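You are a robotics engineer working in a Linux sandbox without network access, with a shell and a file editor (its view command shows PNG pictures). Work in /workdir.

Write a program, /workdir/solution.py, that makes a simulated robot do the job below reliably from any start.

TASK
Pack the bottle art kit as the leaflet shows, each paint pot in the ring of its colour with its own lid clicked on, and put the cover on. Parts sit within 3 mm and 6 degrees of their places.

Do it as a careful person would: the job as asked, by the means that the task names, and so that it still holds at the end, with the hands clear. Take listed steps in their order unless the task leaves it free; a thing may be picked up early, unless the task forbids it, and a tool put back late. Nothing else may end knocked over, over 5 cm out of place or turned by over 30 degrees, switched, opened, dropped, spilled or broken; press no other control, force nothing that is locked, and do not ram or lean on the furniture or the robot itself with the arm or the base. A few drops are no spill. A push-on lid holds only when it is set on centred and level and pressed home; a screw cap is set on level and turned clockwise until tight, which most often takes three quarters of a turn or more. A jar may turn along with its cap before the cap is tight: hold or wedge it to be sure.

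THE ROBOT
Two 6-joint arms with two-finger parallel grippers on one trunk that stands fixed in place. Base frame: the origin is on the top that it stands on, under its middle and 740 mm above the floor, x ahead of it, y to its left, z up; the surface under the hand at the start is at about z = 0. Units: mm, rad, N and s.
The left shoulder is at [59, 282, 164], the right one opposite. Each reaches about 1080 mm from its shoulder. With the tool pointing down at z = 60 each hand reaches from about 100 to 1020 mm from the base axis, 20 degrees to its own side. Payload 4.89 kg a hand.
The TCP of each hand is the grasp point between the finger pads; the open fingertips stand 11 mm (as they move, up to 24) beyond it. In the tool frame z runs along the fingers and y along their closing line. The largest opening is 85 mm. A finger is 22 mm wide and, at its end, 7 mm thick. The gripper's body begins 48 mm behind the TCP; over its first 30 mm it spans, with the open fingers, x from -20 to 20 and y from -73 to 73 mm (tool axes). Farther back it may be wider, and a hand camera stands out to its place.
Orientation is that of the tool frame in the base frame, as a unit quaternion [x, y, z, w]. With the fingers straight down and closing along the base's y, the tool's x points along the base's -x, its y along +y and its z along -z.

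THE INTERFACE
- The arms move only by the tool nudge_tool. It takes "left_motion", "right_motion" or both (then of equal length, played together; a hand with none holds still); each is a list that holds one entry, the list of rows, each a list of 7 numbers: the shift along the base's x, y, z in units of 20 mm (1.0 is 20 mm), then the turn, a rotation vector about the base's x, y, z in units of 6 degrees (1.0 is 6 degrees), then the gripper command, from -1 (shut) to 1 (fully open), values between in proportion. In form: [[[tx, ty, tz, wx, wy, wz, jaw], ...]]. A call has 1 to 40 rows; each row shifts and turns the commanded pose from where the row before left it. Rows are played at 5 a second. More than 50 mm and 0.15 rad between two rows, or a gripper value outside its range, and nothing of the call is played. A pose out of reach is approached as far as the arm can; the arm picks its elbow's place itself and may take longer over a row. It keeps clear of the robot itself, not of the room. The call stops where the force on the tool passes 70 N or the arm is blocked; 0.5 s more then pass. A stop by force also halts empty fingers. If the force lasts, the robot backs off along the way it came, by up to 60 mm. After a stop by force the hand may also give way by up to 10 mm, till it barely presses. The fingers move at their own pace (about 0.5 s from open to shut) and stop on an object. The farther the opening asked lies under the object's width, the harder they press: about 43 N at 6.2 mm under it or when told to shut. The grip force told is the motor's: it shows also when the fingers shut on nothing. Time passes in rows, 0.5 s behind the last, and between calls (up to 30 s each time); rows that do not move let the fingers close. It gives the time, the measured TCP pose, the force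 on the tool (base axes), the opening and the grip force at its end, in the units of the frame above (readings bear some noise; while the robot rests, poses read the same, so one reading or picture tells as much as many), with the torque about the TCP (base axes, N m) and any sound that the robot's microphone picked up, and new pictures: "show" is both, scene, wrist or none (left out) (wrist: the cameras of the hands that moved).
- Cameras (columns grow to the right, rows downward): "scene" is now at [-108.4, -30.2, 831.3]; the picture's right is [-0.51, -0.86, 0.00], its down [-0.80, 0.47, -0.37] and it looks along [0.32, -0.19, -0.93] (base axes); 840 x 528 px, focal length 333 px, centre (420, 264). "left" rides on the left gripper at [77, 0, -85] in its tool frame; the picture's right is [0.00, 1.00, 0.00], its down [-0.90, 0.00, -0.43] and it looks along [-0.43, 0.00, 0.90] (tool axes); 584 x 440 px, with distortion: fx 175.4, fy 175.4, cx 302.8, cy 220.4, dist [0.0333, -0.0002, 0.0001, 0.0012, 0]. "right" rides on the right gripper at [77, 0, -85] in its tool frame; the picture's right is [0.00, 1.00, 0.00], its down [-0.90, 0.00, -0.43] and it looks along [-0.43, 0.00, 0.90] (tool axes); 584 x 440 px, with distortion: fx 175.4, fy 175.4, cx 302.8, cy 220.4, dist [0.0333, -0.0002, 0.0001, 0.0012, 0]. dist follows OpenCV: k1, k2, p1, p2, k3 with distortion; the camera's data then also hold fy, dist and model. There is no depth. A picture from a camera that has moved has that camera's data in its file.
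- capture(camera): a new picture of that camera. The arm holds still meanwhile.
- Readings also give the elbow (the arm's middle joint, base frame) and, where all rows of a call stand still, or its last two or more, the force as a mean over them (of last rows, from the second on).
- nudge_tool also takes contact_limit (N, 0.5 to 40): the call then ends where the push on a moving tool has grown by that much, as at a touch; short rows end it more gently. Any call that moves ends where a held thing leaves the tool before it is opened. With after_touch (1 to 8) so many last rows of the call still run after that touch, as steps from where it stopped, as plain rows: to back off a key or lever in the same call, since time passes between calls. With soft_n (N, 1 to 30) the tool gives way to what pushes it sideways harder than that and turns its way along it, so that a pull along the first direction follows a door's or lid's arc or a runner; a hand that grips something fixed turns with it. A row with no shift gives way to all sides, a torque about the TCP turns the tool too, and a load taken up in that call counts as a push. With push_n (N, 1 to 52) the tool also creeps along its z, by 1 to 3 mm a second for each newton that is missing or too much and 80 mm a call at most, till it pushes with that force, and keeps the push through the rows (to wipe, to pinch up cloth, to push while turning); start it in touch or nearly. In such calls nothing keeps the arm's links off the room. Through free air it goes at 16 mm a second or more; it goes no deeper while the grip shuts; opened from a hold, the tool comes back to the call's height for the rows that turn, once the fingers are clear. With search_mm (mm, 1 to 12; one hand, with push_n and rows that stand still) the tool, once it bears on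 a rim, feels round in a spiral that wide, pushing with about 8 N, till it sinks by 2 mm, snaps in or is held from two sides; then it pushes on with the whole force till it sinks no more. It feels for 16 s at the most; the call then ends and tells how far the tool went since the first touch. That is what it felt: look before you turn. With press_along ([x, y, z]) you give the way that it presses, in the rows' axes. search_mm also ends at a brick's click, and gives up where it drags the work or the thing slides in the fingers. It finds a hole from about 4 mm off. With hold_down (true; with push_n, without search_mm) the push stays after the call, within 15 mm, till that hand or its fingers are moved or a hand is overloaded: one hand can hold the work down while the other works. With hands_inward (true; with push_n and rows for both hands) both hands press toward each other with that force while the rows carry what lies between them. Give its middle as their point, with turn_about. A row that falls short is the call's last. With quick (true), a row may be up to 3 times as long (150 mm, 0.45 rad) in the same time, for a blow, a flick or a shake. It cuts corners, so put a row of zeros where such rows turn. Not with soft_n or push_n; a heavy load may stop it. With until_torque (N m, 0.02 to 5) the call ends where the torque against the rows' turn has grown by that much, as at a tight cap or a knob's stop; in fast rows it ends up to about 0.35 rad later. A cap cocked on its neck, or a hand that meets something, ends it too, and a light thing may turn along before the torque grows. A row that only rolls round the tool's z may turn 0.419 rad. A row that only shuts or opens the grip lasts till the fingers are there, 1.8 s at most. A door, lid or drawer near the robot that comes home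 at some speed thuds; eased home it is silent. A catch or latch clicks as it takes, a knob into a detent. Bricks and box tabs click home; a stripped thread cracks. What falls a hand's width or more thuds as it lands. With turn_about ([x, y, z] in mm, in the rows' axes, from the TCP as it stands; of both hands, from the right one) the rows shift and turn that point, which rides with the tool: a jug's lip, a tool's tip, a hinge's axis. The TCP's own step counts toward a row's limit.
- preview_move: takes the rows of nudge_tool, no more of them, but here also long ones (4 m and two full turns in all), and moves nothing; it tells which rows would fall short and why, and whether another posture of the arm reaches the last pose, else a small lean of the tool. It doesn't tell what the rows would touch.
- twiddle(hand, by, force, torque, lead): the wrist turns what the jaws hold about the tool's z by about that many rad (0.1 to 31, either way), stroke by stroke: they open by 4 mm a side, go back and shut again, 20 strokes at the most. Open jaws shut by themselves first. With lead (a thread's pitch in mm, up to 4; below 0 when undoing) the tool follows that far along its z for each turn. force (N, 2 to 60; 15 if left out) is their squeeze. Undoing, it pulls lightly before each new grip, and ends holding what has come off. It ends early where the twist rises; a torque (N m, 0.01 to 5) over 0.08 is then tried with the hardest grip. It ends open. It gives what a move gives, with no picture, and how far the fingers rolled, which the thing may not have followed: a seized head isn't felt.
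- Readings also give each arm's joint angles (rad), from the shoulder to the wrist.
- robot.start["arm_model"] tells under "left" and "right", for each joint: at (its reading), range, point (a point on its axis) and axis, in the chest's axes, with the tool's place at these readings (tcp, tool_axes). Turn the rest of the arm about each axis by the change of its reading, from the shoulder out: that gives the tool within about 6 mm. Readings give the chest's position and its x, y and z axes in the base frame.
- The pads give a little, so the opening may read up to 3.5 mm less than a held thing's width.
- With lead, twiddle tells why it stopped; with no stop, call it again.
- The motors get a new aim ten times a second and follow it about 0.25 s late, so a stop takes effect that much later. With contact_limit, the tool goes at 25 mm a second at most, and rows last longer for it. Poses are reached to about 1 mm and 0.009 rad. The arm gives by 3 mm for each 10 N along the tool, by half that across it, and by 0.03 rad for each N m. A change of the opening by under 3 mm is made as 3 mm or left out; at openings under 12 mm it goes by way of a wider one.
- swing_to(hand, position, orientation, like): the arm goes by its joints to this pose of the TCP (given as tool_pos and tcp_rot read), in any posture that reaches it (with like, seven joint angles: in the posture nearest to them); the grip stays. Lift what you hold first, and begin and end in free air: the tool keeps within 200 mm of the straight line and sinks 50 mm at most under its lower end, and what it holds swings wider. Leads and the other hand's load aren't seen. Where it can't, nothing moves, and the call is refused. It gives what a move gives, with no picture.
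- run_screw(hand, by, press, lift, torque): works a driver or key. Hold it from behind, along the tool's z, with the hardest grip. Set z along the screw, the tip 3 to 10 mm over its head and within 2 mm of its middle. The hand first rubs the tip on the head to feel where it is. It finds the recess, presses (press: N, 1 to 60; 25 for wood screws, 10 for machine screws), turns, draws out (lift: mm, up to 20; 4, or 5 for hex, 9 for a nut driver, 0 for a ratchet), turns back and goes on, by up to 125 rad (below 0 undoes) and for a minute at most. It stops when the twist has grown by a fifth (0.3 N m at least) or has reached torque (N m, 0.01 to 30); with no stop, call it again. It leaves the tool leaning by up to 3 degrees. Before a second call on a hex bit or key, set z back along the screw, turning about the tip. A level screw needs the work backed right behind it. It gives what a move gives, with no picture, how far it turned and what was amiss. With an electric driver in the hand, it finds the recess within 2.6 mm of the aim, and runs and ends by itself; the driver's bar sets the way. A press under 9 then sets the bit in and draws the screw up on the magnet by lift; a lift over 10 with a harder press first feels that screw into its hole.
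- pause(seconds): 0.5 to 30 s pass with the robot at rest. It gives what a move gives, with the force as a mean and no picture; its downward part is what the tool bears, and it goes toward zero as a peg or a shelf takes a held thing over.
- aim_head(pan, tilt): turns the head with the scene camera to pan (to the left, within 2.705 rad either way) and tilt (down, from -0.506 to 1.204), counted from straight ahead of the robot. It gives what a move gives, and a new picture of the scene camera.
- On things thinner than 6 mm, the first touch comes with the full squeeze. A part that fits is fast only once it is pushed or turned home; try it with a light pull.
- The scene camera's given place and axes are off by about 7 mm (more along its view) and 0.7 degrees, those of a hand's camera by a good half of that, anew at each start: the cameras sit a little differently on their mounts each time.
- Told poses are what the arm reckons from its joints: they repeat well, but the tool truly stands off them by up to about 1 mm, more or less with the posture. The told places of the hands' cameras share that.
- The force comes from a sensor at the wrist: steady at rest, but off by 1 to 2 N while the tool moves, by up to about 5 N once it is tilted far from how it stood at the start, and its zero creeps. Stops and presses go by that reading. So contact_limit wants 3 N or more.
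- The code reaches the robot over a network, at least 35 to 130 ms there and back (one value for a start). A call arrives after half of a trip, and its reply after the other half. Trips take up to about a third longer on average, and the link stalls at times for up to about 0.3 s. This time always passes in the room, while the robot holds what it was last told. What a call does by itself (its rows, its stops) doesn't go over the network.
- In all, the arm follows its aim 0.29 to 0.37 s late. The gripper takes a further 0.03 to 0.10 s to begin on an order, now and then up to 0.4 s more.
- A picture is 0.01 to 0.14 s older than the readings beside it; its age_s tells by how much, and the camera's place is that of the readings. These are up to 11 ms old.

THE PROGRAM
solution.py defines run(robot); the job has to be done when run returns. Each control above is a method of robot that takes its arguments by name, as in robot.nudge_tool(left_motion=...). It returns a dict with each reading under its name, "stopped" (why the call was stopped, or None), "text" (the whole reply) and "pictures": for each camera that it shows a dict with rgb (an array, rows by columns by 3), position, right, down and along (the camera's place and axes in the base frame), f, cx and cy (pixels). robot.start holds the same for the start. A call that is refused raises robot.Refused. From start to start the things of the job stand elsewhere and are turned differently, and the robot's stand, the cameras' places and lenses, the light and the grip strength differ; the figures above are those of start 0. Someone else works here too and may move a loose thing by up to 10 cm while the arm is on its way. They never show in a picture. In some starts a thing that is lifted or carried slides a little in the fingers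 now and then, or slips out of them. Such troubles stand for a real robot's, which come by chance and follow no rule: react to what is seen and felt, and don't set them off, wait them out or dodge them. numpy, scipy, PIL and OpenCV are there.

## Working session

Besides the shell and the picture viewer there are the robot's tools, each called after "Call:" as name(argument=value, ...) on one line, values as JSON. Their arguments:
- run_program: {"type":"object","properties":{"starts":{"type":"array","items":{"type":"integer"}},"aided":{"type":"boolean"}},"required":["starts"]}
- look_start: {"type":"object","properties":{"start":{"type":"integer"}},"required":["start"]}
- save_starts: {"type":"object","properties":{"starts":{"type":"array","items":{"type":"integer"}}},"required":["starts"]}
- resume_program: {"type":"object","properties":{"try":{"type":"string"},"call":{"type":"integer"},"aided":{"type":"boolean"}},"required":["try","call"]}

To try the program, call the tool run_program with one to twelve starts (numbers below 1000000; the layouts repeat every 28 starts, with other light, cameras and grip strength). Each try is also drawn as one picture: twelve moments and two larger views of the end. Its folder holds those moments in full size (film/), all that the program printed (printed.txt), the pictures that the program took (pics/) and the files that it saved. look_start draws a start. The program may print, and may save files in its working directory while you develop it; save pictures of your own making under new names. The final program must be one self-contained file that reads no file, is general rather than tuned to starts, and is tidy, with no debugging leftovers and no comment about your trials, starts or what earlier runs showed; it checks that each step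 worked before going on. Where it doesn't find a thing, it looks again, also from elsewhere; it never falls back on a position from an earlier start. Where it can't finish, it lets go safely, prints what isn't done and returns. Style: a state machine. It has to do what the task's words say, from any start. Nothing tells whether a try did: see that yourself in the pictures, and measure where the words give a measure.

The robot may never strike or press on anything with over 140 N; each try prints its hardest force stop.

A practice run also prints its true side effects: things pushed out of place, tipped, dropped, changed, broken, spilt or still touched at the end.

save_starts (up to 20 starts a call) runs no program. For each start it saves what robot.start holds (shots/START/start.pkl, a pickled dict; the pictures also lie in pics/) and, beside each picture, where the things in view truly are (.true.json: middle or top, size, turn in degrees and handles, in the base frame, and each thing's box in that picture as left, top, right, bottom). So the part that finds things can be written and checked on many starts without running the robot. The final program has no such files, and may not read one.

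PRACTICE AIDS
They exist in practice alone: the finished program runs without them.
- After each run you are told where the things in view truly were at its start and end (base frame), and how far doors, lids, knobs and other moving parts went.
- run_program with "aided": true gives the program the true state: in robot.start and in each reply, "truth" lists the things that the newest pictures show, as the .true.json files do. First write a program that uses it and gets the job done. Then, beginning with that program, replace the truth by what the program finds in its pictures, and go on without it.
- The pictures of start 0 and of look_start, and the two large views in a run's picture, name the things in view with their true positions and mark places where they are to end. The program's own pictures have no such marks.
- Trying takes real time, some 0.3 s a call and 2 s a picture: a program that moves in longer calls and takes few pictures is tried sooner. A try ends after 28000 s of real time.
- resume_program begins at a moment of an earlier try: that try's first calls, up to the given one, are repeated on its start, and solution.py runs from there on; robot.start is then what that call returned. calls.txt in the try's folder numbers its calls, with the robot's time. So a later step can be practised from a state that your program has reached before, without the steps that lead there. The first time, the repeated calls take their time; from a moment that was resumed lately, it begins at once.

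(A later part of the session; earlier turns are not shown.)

Call:
run_program(starts=[19,14,15,17,18,21,22,23], aided=true)

```text
start 19: the program ran to its end; ended at 644 s after 385 calls; force stops 0; side effects: none; picture: runs/021_start19/film.png
truly, at the start (base frame, mm): kit case middle [207.0, -123.0, 26.0], turned 177.0 degrees; blue kit pot middle [241.0, 70.0, 24.0], turned -67.0 degrees; yellow kit pot middle [217.0, 211.0, 24.0], turned 37.0 degrees; green kit pot middle [269.0, 148.0, 24.0], turned -48.0 degrees; red kit pot middle [135.0, 136.0, 14.0], turned 90.0 degrees; white kit pot middle [139.0, 201.0, 14.0], turned 90.0 degrees; black kit pot middle [309.0, 34.0, 24.0], turned -112.0 degrees; practice bottle middle [441.0, -101.0, 19.0], turned -59.0 degrees; sponge dauber middle [471.0, -171.0, 29.0], turned -176.0 degrees; orange kit brush middle [222.0, -398.0, 24.0], turned -90.0 degrees; purple kit brush middle [272.0, -398.0, 24.0], turned -90.0 degrees; clear kit cover middle [417.0, -408.0, 45.0], turned -90.0 degrees; blue kit pot lid middle [523.0, 125.0, 5.0], turned 80.0 degrees; yellow kit pot lid middle [467.0, 59.0, 14.0], turned -168.0 degrees; green kit pot lid middle [492.0, 206.0, 14.0], turned -157.0 degrees; red kit pot lid middle [400.0, 16.0, 14.0], turned -173.0 degrees
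truly, at the end (base frame, mm): kit case middle [208.0, -123.0, 26.0], turned 177.0 degrees; practice bottle middle [117.0, -138.0, 33.0], turned 177.0 degrees; sponge dauber middle [164.0, -148.0, 38.0], turned -30.0 degrees; orange kit brush middle [206.0, -88.0, 40.0], turned 177.0 degrees; purple kit brush middle [206.0, -62.0, 40.0], turned 177.0 degrees; clear kit cover middle [207.0, -123.0, 54.0], turned 177.0 degrees; blue kit pot lid middle [300.0, -179.0, 46.0], turned 46.0 degrees; yellow kit pot lid middle [253.0, -176.0, 46.0], turned 53.0 degrees; green kit pot lid middle [207.0, -173.0, 46.0], turned 50.0 degrees; red kit pot lid middle [303.0, -133.0, 46.0], turned 139.0 degrees; white kit pot lid middle [256.0, -130.0, 46.0], turned -69.0 degrees; black kit pot lid middle [209.0, -128.0, 46.0], turned -163.0 degrees; kit project board middle [337.0, -128.0, 14.0], turned -90.0 degrees; art kit leaflet middle [614.0, -168.0, 133.0], turned -91.0 degrees
The kit is packed and covered.

start 14: the program ran to its end; ended at 479 s after 340 calls; force stops 0; side effects: none; picture: runs/021_start14/film.png
truly, at the start (base frame, mm): kit case middle [166.0, -158.0, 26.0], turned 88.0 degrees; blue kit pot middle [263.0, 124.0, 24.0], turned 90.0 degrees; yellow kit pot middle [200.0, 26.0, 24.0], turned 101.0 degrees; green kit pot middle [299.0, 13.0, 24.0], turned 150.0 degrees; red kit pot middle [173.0, 134.0, 24.0], turned 10.0 degrees; white kit pot middle [180.0, 221.0, 24.0], turned 42.0 degrees; black kit pot middle [244.0, 209.0, 24.0], turned 82.0 degrees; practice bottle middle [434.0, -15.0, 19.0], turned 98.0 degrees; sponge dauber middle [420.0, -355.0, 29.0], turned -163.0 degrees; purple kit brush middle [272.0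, -448.0, 24.0], turned -90.0 degrees; clear kit cover middle [490.0, -515.0, 45.0], turned -5.0 degrees; blue kit pot lid middle [440.0, 75.0, 14.0], turned 58.0 degrees; yellow kit pot lid middle [397.0, -161.0, 14.0], turned -108.0 degrees; green kit pot lid middle [404.0, -93.0, 14.0], turned 35.0 degrees; red kit pot lid middle [512.0, 102.0, 12.0], turned 39.0 degrees; white kit pot lid middle [441.0, 232.0, 14.0], turned 47.0 degrees
truly, at the end (base frame, mm): kit case middle [164.0, -158.0, 26.0], turned 88.0 degrees; blue kit pot middle [109.0, -251.0, 27.0], turned -154.0 degrees; green kit pot middle [113.0, -156.0, 27.0], turned -18.0 degrees; red kit pot middle [173.0, 134.0, 24.0], turned 10.0 degrees; white kit pot middle [180.0, 221.0, 24.0], turned 42.0 degrees; black kit pot middle [244.0, 209.0, 24.0], turned 82.0 degrees; practice bottle middle [434.0, -15.0, 19.0], turned 98.0 degrees; sponge dauber middle [420.0, -355.0, 29.0], turned -163.0 degrees; orange kit brush middle [222.0, -447.0, 24.0], turned -90.0 degrees; purple kit brush middle [272.0, -447.0, 24.0], turned -90.0 degrees; clear kit cover middle [490.0, -515.0, 45.0], turned -5.0 degrees; blue kit pot lid middle [440.0, 75.0, 14.0], turned 58.0 degrees; yellow kit pot lid middle [108.0, -204.0, 41.0], turned -158.0 degrees; green kit pot lid middle [111.0, -156.0, 40.0], turned -57.0 degrees; red kit pot lid middle [512.0, 102.0, 12.0], turned 39.0 degrees; white kit pot lid middle [441.0, 232.0, 14.0], turned 47.0 degrees
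Setback: the hand has no room to press the yellow lid.
Setback: the hand has no room to press the yellow lid.
Setback: the hand has no room to press the yellow lid.
Setback: the hand has no room to press the yellow lid.
Setback: the hand has no room to press the yellow lid.
Setback: the hand has no room to press the yellow lid.
Setback: the hand has no room to press the yellow lid.
Setback: the hand has no room to press the yellow lid.
Setback: the hand has no room to press the yellow lid.
Setback: the hand has no room to press the yellow lid.
Setback: the hand has no room to press the yellow lid.
Setback: the hand has no room to press the yellow lid.
Setback: the hand has no room to press the yellow lid.
Setback: the hand has no room to press the yellow lid.
Setback: the hand has no room to press the yellow lid.
Setback: the hand has no room to press the yellow lid.
Setback: the hand has no room to press the yellow lid.
Setback: the hand has no room to press the yellow lid.
Setback: the hand has no room to press the yellow lid.
Setback: the hand has no room to press the yellow lid.
Setback: the hand has no room to press the yellow lid.
Setback: the hand has no room to press the yellow lid.
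Setback: the hand has no room to press the yellow lid.
Setback: the hand has no room to press the yellow lid.
Setback: the hand has no room to press the yellow lid.
Setback: the hand has no room to press the yellow lid.
Cannot go on: too many setbacks.
Not done: yellow lid, blue lid, black pot, white pot, red pot, black lid, white lid, red lid, sponge dauber, white bottle, purple brush, orange brush, clear cover.

start 15: the program ran to its end; ended at 546 s after 334 calls; force stops 0; side effects: none; picture: runs/021_start15/film.png
truly, at the start (base frame, mm): kit case middle [262.0, -78.0, 26.0], turned -90.0 degrees; blue kit pot middle [129.0, -2.0, 15.0], turned -126.0 degrees; yellow kit pot middle [202.0, 308.0, 24.0], turned 151.0 degrees; green kit pot middle [271.0, 292.0, 24.0], turned -62.0 degrees; red kit pot middle [59.0, 111.0, 15.0], turned -66.0 degrees; white kit pot middle [114.0, 134.0, 15.0], turned -89.0 degrees; black kit pot middle [287.0, 112.0, 24.0], turned -90.0 degrees; practice bottle middle [412.0, 39.0, 19.0], turned 69.0 degrees; sponge dauber middle [478.0, -266.0, 29.0], turned 107.0 degrees; orange kit brush middle [222.0, -348.0, 24.0], turned -90.0 degrees; purple kit brush middle [272.0, -348.0, 24.0], turned -90.0 degrees; clear kit cover middle [463.0, -397.0, 45.0], turned 175.0 degrees; blue kit pot lid middle [513.0, 188.0, 12.0], turned 165.0 degrees; yellow kit pot lid middle [350.0, 156.0, 14.0], turned 159.0 degrees; green kit pot lid middle [438.0, 176.0, 14.0], turned 21.0 degrees; red kit pot lid middle [422.0, 112.0, 14.0], turned -90.0 degrees
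truly, at the end (base frame, mm): kit case middle [262.0, -78.0, 26.0], turned -90.0 degrees; green kit pot middle [314.0, -76.0, 33.0], turned -62.0 degrees; black kit pot middle [268.0, -77.0, 33.0], turned 104.0 degrees; practice bottle middle [283.0, -168.0, 33.0], turned -90.0 degrees; sponge dauber middle [291.0, -119.0, 38.0], turned 2.0 degrees; orange kit brush middle [229.0, -82.0, 40.0], turned -90.0 degrees; purple kit brush middle [202.0, -82.0, 40.0], turned -90.0 degrees; clear kit cover middle [263.0, -78.0, 54.0], turned -90.0 degrees; blue kit pot lid middle [314.0, 18.0, 46.0], turned -132.0 degrees; yellow kit pot lid middle [314.0, -29.0, 46.0], turned -156.0 degrees; green kit pot lid middle [314.0, -76.0, 46.0], turned -99.0 degrees; red kit pot lid middle [268.0, 18.0, 46.0], turned -135.0 degrees; white kit pot lid middle [268.0, -29.0, 46.0], turned -92.0 degrees; black kit pot lid middle [268.0, -77.0, 46.0], turned 171.0 degrees; kit project board middle [337.0, -78.0, 14.0], turned -90.0 degrees; art kit leaflet middle [610.0, -77.0, 133.0], turned -89.0 degrees
The kit is packed and covered.

start 17: the program ran to its end; ended at 553 s after 357 calls; force stops 0; side effects: none; picture: runs/021_start17/film.png
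truly, at the start (base frame, mm): kit case middle [211.0, -107.0, 26.0], turned -90.0 degrees; blue kit pot middle [241.0, 102.0, 24.0], turned 178.0 degrees; yellow kit pot middle [-4.0, 119.0, 15.0], turned 166.0 degrees; green kit pot middle [279.0, 301.0, 24.0], turned -167.0 degrees; red kit pot middle [67.0, 166.0, 15.0], turned -24.0 degrees; white kit pot middle [112.0, 112.0, 15.0], turned -108.0 degrees; black kit pot middle [310.0, 87.0, 24.0], turned 26.0 degrees; practice bottle middle [407.0, -40.0, 19.0], turned -56.0 degrees; sponge dauber middle [324.0, -126.0, 29.0], turned -114.0 degrees; orange kit brush middle [222.0, -348.0, 24.0], turned -90.0 degrees; purple kit brush middle [272.0, -348.0, 24.0], turned -90.0 degrees; clear kit cover middle [417.0, -358.0, 45.0], turned -90.0 degrees; blue kit pot lid middle [439.0, 105.0, 14.0], turned 174.0 degrees; yellow kit pot lid middle [376.0, 78.0, 14.0], turned 13.0 degrees; green kit pot lid middle [421.0, 182.0, 14.0], turned 134.0 degrees; red kit pot lid middle [499.0, 175.0, 14.0], turned -173.0 degrees
truly, at the end (base frame, mm): kit case middle [212.0, -107.0, 26.0], turned -90.0 degrees; blue kit pot middle [263.0, -11.0, 33.0], turned -136.0 degrees; green kit pot middle [263.0, -105.0, 33.0], turned -165.0 degrees; black kit pot middle [217.0, -106.0, 33.0], turned -123.0 degrees; practice bottle middle [232.0, -196.0, 33.0], turned -90.0 degrees; sponge dauber middle [240.0, -148.0, 38.0], turned 50.0 degrees; orange kit brush middle [178.0, -112.0, 40.0], turned -90.0 degrees; purple kit brush middle [151.0, -111.0, 40.0], turned -89.0 degrees; clear kit cover middle [212.0, -107.0, 54.0], turned -90.0 degrees; blue kit pot lid middle [263.0, -11.0, 46.0], turned -81.0 degrees; yellow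 kit pot lid middle [263.0, -58.0, 46.0], turned 13.0 degrees; green kit pot lid middle [263.0, -105.0, 46.0], turned 16.0 degrees; red kit pot lid middle [217.0, -11.0, 46.0], turned -144.0 degrees; white kit pot lid middle [216.0, -58.0, 46.0], turned 147.0 degrees; black kit pot lid middle [217.0, -106.0, 46.0], turned 63.0 degrees; kit project board middle [337.0, -78.0, 14.0], turned -90.0 degrees
Setback: the green lid has shifted between the fingers.
The kit is packed and covered.

start 18: the program ran to its end; ended at 644 s after 363 calls; force stops 0; side effects: none; picture: runs/021_start18/film.png
truly, at the start (base frame, mm): kit case middle [218.0, -169.0, 26.0], turned 180.0 degrees; blue kit pot middle [258.0, 59.0, 24.0], turned 126.0 degrees; yellow kit pot middle [135.0, 65.0, 15.0], turned 25.0 degrees; green kit pot middle [304.0, 197.0, 24.0], turned 139.0 degrees; red kit pot middle [214.0, 137.0, 24.0], turned 158.0 degrees; white kit pot middle [137.0, -10.0, 14.0], turned -86.0 degrees; black kit pot middle [333.0, 65.0, 24.0], turned 95.0 degrees; practice bottle middle [454.0, -118.0, 19.0], turned -171.0 degrees; sponge dauber middle [378.0, -258.0, 29.0], turned -135.0 degrees; orange kit brush middle [222.0, -448.0, 24.0], turned -90.0 degrees; purple kit brush middle [272.0, -448.0, 24.0], turned -90.0 degrees; clear kit cover middle [417.0, -458.0, 45.0], turned -90.0 degrees; blue kit pot lid middle [512.0, 167.0, 12.0], turned 58.0 degrees; yellow kit pot lid middle [467.0, 36.0, 14.0], turned 174.0 degrees; green kit pot lid middle [379.0, -76.0, 14.0], turned -68.0 degrees; red kit pot lid middle [457.0, -34.0, 14.0], turned 144.0 degrees
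truly, at the end (base frame, mm): kit case middle [219.0, -169.0, 26.0], turned 180.0 degrees; blue kit pot middle [314.0, -220.0, 33.0], turned 158.0 degrees; green kit pot middle [220.0, -219.0, 33.0], turned 48.0 degrees; black kit pot middle [220.0, -173.0, 33.0], turned -129.0 degrees; practice bottle middle [128.0, -189.0, 33.0], turned -180.0 degrees; sponge dauber middle [177.0, -196.0, 38.0], turned 14.0 degrees; orange kit brush middle [215.0, -134.0, 40.0], turned 180.0 degrees; purple kit brush middle [214.0, -109.0, 40.0], turned -180.0 degrees; clear kit cover middle [218.0, -169.0, 54.0], turned -180.0 degrees; blue kit pot lid middle [314.0, -220.0, 46.0], turned 25.0 degrees; yellow kit pot lid middle [267.0, -220.0, 46.0], turned 83.0 degrees; green kit pot lid middle [220.0, -219.0, 46.0], turned 158.0 degrees; red kit pot lid middle [313.0, -173.0, 46.0], turned 53.0 degrees; white kit pot lid middle [267.0, -173.0, 46.0], turned -122.0 degrees; black kit pot lid middle [220.0, -173.0, 46.0], turned -144.0 degrees; kit project board middle [337.0, -178.0, 14.0], turned -90.0 degrees
Setback: the white pot has shifted between the fingers.
The kit is packed and covered.

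start 21: the program ran to its end; ended at 562 s after 365 calls; force stops 0; side effects: none; picture: runs/021_start21/film.png
truly, at the start (base frame, mm): kit case middle [262.0, -78.0, 26.0], turned -90.0 degrees; blue kit pot middle [239.0, 93.0, 24.0], turned 154.0 degrees; yellow kit pot middle [49.0, 144.0, 15.0], turned 21.0 degrees; green kit pot middle [341.0, 305.0, 24.0], turned -10.0 degrees; red kit pot middle [120.0, 241.0, 15.0], turned 133.0 degrees; white kit pot middle [101.0, 61.0, 15.0], turned 27.0 degrees; black kit pot middle [281.0, 181.0, 24.0], turned -30.0 degrees; practice bottle middle [462.0, -34.0, 19.0], turned -167.0 degrees; sponge dauber middle [435.0, -142.0, 29.0], turned 171.0 degrees; orange kit brush middle [222.0, -348.0, 24.0], turned -90.0 degrees; purple kit brush middle [272.0, -348.0, 24.0], turned -90.0 degrees; clear kit cover middle [417.0, -358.0, 45.0], turned -90.0 degrees; blue kit pot lid middle [470.0, 275.0, 14.0], turned -175.0 degrees; yellow kit pot lid middle [471.0, 325.0, 14.0], turned 180.0 degrees; green kit pot lid middle [383.0, -86.0, 14.0], turned -56.0 degrees; red kit pot lid middle [392.0, 297.0, 14.0], turned 156.0 degrees
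truly, at the end (base frame, mm): kit case middle [262.0, -77.0, 26.0], turned -90.0 degrees; blue kit pot middle [313.0, 18.0, 33.0], turned -159.0 degrees; green kit pot middle [314.0, -76.0, 33.0], turned -9.0 degrees; black kit pot middle [268.0, -76.0, 33.0], turned 166.0 degrees; practice bottle middle [283.0, -167.0, 33.0], turned -90.0 degrees; sponge dauber middle [290.0, -119.0, 38.0], turned -25.0 degrees; orange kit brush middle [229.0, -81.0, 40.0], turned -90.0 degrees; purple kit brush middle [202.0, -82.0, 40.0], turned -90.0 degrees; clear kit cover middle [263.0, -77.0, 54.0], turned -90.0 degrees; blue kit pot lid middle [313.0, 18.0, 46.0], turned -164.0 degrees; yellow kit pot lid middle [314.0, -28.0, 46.0], turned -90.0 degrees; green kit pot lid middle [314.0, -76.0, 46.0], turned -162.0 degrees; red kit pot lid middle [268.0, 18.0, 46.0], turned 95.0 degrees; white kit pot lid middle [268.0, -29.0, 46.0], turned -172.0 degrees; black kit pot lid middle [268.0, -76.0, 46.0], turned -171.0 degrees; kit project board middle [337.0, -78.0, 14.0], turned -90.0 degrees
Setback: the green lid has shifted between the fingers.
Setback: the fingers did not close on the blue lid.
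The kit is packed and covered.

start 22: the program ran to its end; ended at 765 s after 469 calls; force stops 0; side effects: none; picture: runs/021_start22/film.png
truly, at the start (base frame, mm): kit case middle [160.0, -211.0, 26.0], turned 7.0 degrees; blue kit pot middle [303.0, 203.0, 24.0], turned -118.0 degrees; yellow kit pot middle [223.0, 91.0, 24.0], turned -51.0 degrees; green kit pot middle [236.0, 195.0, 24.0], turned 114.0 degrees; red kit pot middle [37.0, 115.0, 15.0], turned 70.0 degrees; white kit pot middle [135.0, 91.0, 14.0], turned 89.0 degrees; black kit pot middle [333.0, -6.0, 24.0], turned 59.0 degrees; practice bottle middle [441.0, -175.0, 19.0], turned -126.0 degrees; sponge dauber middle [415.0, -280.0, 29.0], turned 82.0 degrees; purple kit brush middle [273.0, -447.0, 24.0], turned -90.0 degrees; clear kit cover middle [449.0, -533.0, 45.0], turned -27.0 degrees; blue kit pot lid middle [354.0, 189.0, 14.0], turned 4.0 degrees; yellow kit pot lid middle [488.0, 216.0, 14.0], turned 76.0 degrees; green kit pot lid middle [411.0, 132.0, 14.0], turned -30.0 degrees; red kit pot lid middle [465.0, 146.0, 14.0], turned -160.0 degrees; white kit pot lid middle [468.0, -58.0, 14.0], turned 46.0 degrees
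truly, at the end (base frame, mm): kit case middle [160.0, -211.0, 26.0], turned 7.0 degrees; blue kit pot middle [60.0, -171.0, 26.0], turned -87.0 degrees; yellow kit pot middle [107.0, -165.0, 29.0], turned 15.0 degrees; green kit pot middle [153.0, -159.0, 32.0], turned -151.0 degrees; red kit pot middle [65.0, -216.0, 26.0], turned 63.0 degrees; black kit pot middle [159.0, -205.0, 33.0], turned -84.0 degrees; practice bottle middle [441.0, -175.0, 19.0], turned -126.0 degrees; sponge dauber middle [415.0, -280.0, 29.0], turned 82.0 degrees; orange kit brush middle [222.0, -447.0, 24.0], turned -90.0 degrees; purple kit brush middle [273.0, -447.0, 24.0], turned -90.0 degrees; clear kit cover middle [449.0, -533.0, 45.0], turned -27.0 degrees; blue kit pot lid middle [59.0, -171.0, 39.0], turned 57.0 degrees; yellow kit pot lid middle [106.0, -165.0, 42.0], turned 128.0 degrees; green kit pot lid middle [152.0, -159.0, 45.0], turned -128.0 degrees; red kit pot lid middle [465.0, 146.0, 14.0], turned -160.0 degrees; white kit pot lid middle [110.0, -211.0, 43.0], turned -80.0 degrees
Setback: the fingers did not close on the blue pot.
Setback: the hand has no room to press the white lid.
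Setback: the hand has no room to press the white lid.
Setback: the hand has no room to press the white lid.
Setback: the hand has no room to press the white lid.
Setback: the hand has no room to press the white lid.
Setback: the hand has no room to press the white lid.
Setback: the hand has no room to press the white lid.
Setback: the hand has no room to press the white lid.
Setback: the hand has no room to press the white lid.
Setback: the hand has no room to press the white lid.
Setback: the hand has no room to press the white lid.
Setback: the hand has no room to press the white lid.
Setback: the white lid has shifted between the fingers.
Setback: the hand has no room to press the white lid.
Setback: the hand has no room to press the white lid.
Setback: the hand has no room to press the white lid.
Setback: the hand has no room to press the white lid.
Setback: the hand has no room to press the white lid.
Setback: the hand has no room to press the white lid.
Setback: the hand has no room to press the white lid.
Setback: the hand has no room to press the white lid.
Setback: the hand has no room to press the white lid.
Setback: the hand has no room to press the white lid.
Setback: the hand has no room to press the white lid.
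Setback: the hand has no room to press the white lid.
Cannot go on: too many setbacks.
Not done: white lid, red lid, sponge dauber, white bottle, purple brush, orange brush, clear cover.

start 23: the program ran to its end; ended at 520 s after 331 calls; force stops 0; side effects: none; picture: runs/021_start23/film.png
truly, at the start (base frame, mm): kit case middle [167.0, -201.0, 26.0], turned -8.0 degrees; blue kit pot middle [299.0, 5.0, 24.0], turned -105.0 degrees; yellow kit pot middle [67.0, 47.0, 15.0], turned 171.0 degrees; green kit pot middle [247.0, 210.0, 24.0], turned 23.0 degrees; red kit pot middle [178.0, 34.0, 24.0], turned 9.0 degrees; white kit pot middle [60.0, 121.0, 15.0], turned -151.0 degrees; black kit pot middle [112.0, -67.0, 15.0], turned 88.0 degrees; practice bottle middle [422.0, -118.0, 19.0], turned -82.0 degrees; sponge dauber middle [411.0, -273.0, 29.0], turned -118.0 degrees; purple kit brush middle [273.0, -447.0, 24.0], turned -90.0 degrees; clear kit cover middle [407.0, -477.0, 45.0], turned 90.0 degrees; blue kit pot lid middle [475.0, 85.0, 14.0], turned -79.0 degrees; yellow kit pot lid middle [468.0, 144.0, 14.0], turned -159.0 degrees; green kit pot lid middle [386.0, 223.0, 14.0], turned 16.0 degrees; red kit pot lid middle [377.0, 93.0, 14.0], turned -162.0 degrees; white kit pot lid middle [457.0, 217.0, 14.0], turned -76.0 degrees
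truly, at the end (base frame, mm): kit case middle [167.0, -201.0, 26.0], turned -8.0 degrees; blue kit pot middle [80.0, -137.0, 27.0], turned 7.0 degrees; yellow kit pot middle [127.0, -143.0, 30.0], turned 163.0 degrees; green kit pot middle [172.0, -150.0, 33.0], turned 104.0 degrees; red kit pot middle [178.0, 34.0, 24.0], turned 9.0 degrees; white kit pot middle [120.0, -189.0, 30.0], turned -134.0 degrees; black kit pot middle [167.0, -196.0, 33.0], turned -114.0 degrees; practice bottle middle [422.0, -118.0, 19.0], turned -82.0 degrees; sponge dauber middle [411.0, -273.0, 29.0], turned -118.0 degrees; orange kit brush middle [222.0, -447.0, 24.0], turned -90.0 degrees; purple kit brush middle [273.0, -447.0, 24.0], turned -90.0 degrees; clear kit cover middle [407.0, -477.0, 45.0], turned 90.0 degrees; blue kit pot lid middle [79.0, -137.0, 40.0], turned -42.0 degrees; yellow kit pot lid middle [126.0, -143.0, 43.0], turned -46.0 degrees; green kit pot lid middle [171.0, -150.0, 46.0], turned -112.0 degrees; red kit pot lid middle [377.0, 93.0, 14.0], turned -162.0 degrees
Cannot go on: the hand has no room to take the white pot to its place.
Not done: white pot, red pot, black lid, white lid, red lid, sponge dauber, white bottle, purple brush, orange brush, clear cover.
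```

```bash
cd /workdir; for s in 14 22 23; do echo == $s; grep -n "SHORT" runs/021_start$s/log.txt | head -5; done; grep -B12 -A9 -m1 "SETBACK.*press" runs/021_start14/log.txt | cut -c1-190;  grep -B6 -A3 -m1 "SETBACK.*press" runs/021_start22/log.txt | cut -c1-190; tail -14 runs/021_start23/log.txt | cut -c1-190; grep -h -B4 -A4 "did not close" runs/021_start2[12]/log.txt | cut -c1-190
```

```text
== 14
== 22
== 23
  grip 110 31.1 [-0.44, 0.53, 0.26] [-0.1, 0.5, 1.5]
  held 0.91 47.06 | loose 0.91 [-0.01, 0.03, -0.03, -0.0, 0.0, -0.0] 
  case 0.97 195.8 [-0.0, -0.04, 0.13, 0.34, -0.15, -0.1]
  load 113 [104.05, -204.03, 79.92] T[104, -204, 80] y-155 t6 off [0.89, 39.83, 0.09]
  held 0.75 47.06 | loose 0.75 [-0.08, 0.03, -0.07, -0.0, -0.01, -0.0] 
  case 1.0 220.04 [-0.04, -0.07, -0.35, 0.09, 0.05, 0.1]
  load 115 [108.34, -203.39, 51.33] T[108, -203, 51] y-155 t6 off [0.35, 11.17, 0.18]
  call 116 [108.6, -200.7, 60.7] F [-0.4, 0.0, 1.5] w 31.1 stopped in row 11 (right hand): the force on the tool changed by as much as was asked; the []
  held 0.55 47.06 | loose 0.55 [-0.02, 0.05, -0.05, -0.0, -0.01, -0.0] 
  case 0.99 229.71 [-0.04, -0.01, 0.09, 0.01, 0.02, -0.03]
  load 117 [108.54, -204.29, 40.73] T[109, -204, 41] y-155 t6 off [0.97, 0.5, 0.17]
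  INSERT yellow lid 0 drop 0.0 force [-0.4, 0.0, 1.5] [0.97, 0.5, 0.17]
SETBACK 121 the hand has no room to press the yellow lid
CHOOSE yellow lid 121 213 [0.0, 0.0, 0.0]
SETBACK 123 the hand has no room to press the yellow lid
CHOOSE yellow lid 123 215 [0.0, 0.0, 0.0]
  plan yellow lid cost 2.46 lean [10.1] open 49 spot None
  look 125 True 0.84 43.78 [-0.33, -0.08, -0.31] [109.02, -203.78, 40.01] T[109, -204, 41] y-155 t6
  hold 0.74 41.23 [-0.06, 0.02, -0.13, -0.0, -0.03, 0.0]
  grip 128 31.1 [0.47, -0.1, -0.02] [0.6, -0.3, 1.2]
  held 0.73 47.06 | loose 0.78 [-0.32, -0.0, 0.26, 0.0, -0.39, 0.0] 
  case 0.99 196.18 [0.03, 0.1, -0.08, 0.04, 0.08, -0.01]
  load 248 [110.41, -210.69, 54.18] T[110, -211, 54] y-38 t3 off [0.19, 11.28, 0.3]
  call 249 [109.8, -206.2, 63.7] F [-0.9, -0.4, 0.7] w 30.7 stopped in row 11 (right hand): the force on the tool changed by as much as was asked; the []
  held 0.9 45.07 | loose 0.9 [-0.02, -0.0, -0.0, 0.0, 0.01, -0.0] 
  case 0.97 243.16 [-0.08, 0.06, -0.22, 0.03, 0.11, 0.12]
  load 250 [111.61, -210.87, 43.31] T[111, -211, 43] y-38 t3 off [0.43, 0.48, 0.32]
  INSERT white lid 0 drop 0.0 force [-0.9, -0.4, 0.7] [0.43, 0.48, 0.32]
SETBACK 254 the hand has no room to press the white lid
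CHOOSE white lid 254 446 [0.0, 0.0, 0.0]
SETBACK 256 the hand has no room to press the white lid
CHOOSE white lid 256 448 [0.0, 0.0, 0.0]
  INSERT white pot 0 drop 4.37 force [0.0, -0.8, -1.1] [1.03, 9.89, 0.2]
  held 0.68 35.03 | loose 0.8 [-7.41, -0.03, 7.42, 0.0, -0.56, 0.03] 
  case 0.94 188.47 [-0.2, -0.01, -0.09, -0.03, -0.11, -0.11]
  load 173 [118.61, -190.0, 46.35] T[118, -192, 46] y-128 t4 off [0.97, 15.97, 0.36]
  held 1.0 23.71 | loose 1.0 [-0.05, -0.06, -0.05, -0.0, 0.01, -0.0] 
  case 0.95 199.34 [0.14, -0.1, 0.18, 0.09, 0.03, 0.01]
  load 175 [119.65, -188.28, 34.97] T[119, -190, 34] y-129 t4 off [0.93, 4.32, 0.06]
  INSERT white pot 1 drop 4.37 force [1.0, 1.4, 0.4] [0.93, 4.32, 0.06]
  case 0.96 211.21 [0.08, 0.1, -0.17, -0.05, -0.01, 0.11]
  check 178 False 0.47 44.0 [0.18, -0.18, -0.61, 0.1, 0.04, -0.0] [0.25, -0.61, 0.11] T[120, -189, 30] y-134 t4 T[167, -201, 26] y-8 t4
LOST white pot
found white pot 0.36 0.57 [298.25, -701.79, 16.23] tilt 3.53 False T[120, -189, 30] y-134 t4
CHOOSE white pot 330 508 [542.37, -25.96, 3.44]
STUCK 330 the hand has no room to take the white pot to its place
  plan blue lid cost 0.03 lean [0.0] open 49 spot None
  look 145 True 0.99 49.26 [0.31, 0.02, -0.01] [469.92, 275.27, 14.59] T[470, 275, 14] y-175 t0
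  hold 0.18 20.82 [0.01, -0.0, 0.01, 0.0, -0.0, -0.0]
  grip 148 16.7 [0.08, 0.28, -0.67] [0.1, 0.0, 1.4]
SETBACK 148 the fingers did not close on the blue lid
LOST blue lid
found blue lid 0.88 0.96 [398.23, 236.66, 14.16] tilt 0.0 False T[399, 236, 14] y-162 t0
CHOOSE blue lid 158 260 [234.93, -32.0, 0.38]
  plan blue lid cost 0.02 lean [0.0] open 49 spot None
--
  plan blue pot cost 0.01 lean [0.0] open 46 spot None
  look 71 True 0.86 97.04 [0.03, 0.21, 0.13] [303.73, 202.84, 24.0] T[303, 203, 24] y-118 t0
  hold 0.18 38.66 [-0.03, -0.0, -0.01, 0.0, 0.0, -0.0]
  grip 74 14.5 [0.02, 0.9, -0.32] [-1.1, 0.1, -0.1]
SETBACK 74 the fingers did not close on the blue pot
LOST blue pot
found blue pot 0.57 0.82 [229.63, 198.64, 24.48] tilt 0.0 False T[228, 199, 24] y-124 t0
CHOOSE blue pot 84 153 [406.55, -13.39, 3.92]
  plan blue pot cost 0.01 lean [0.0] open 46 spot None
```

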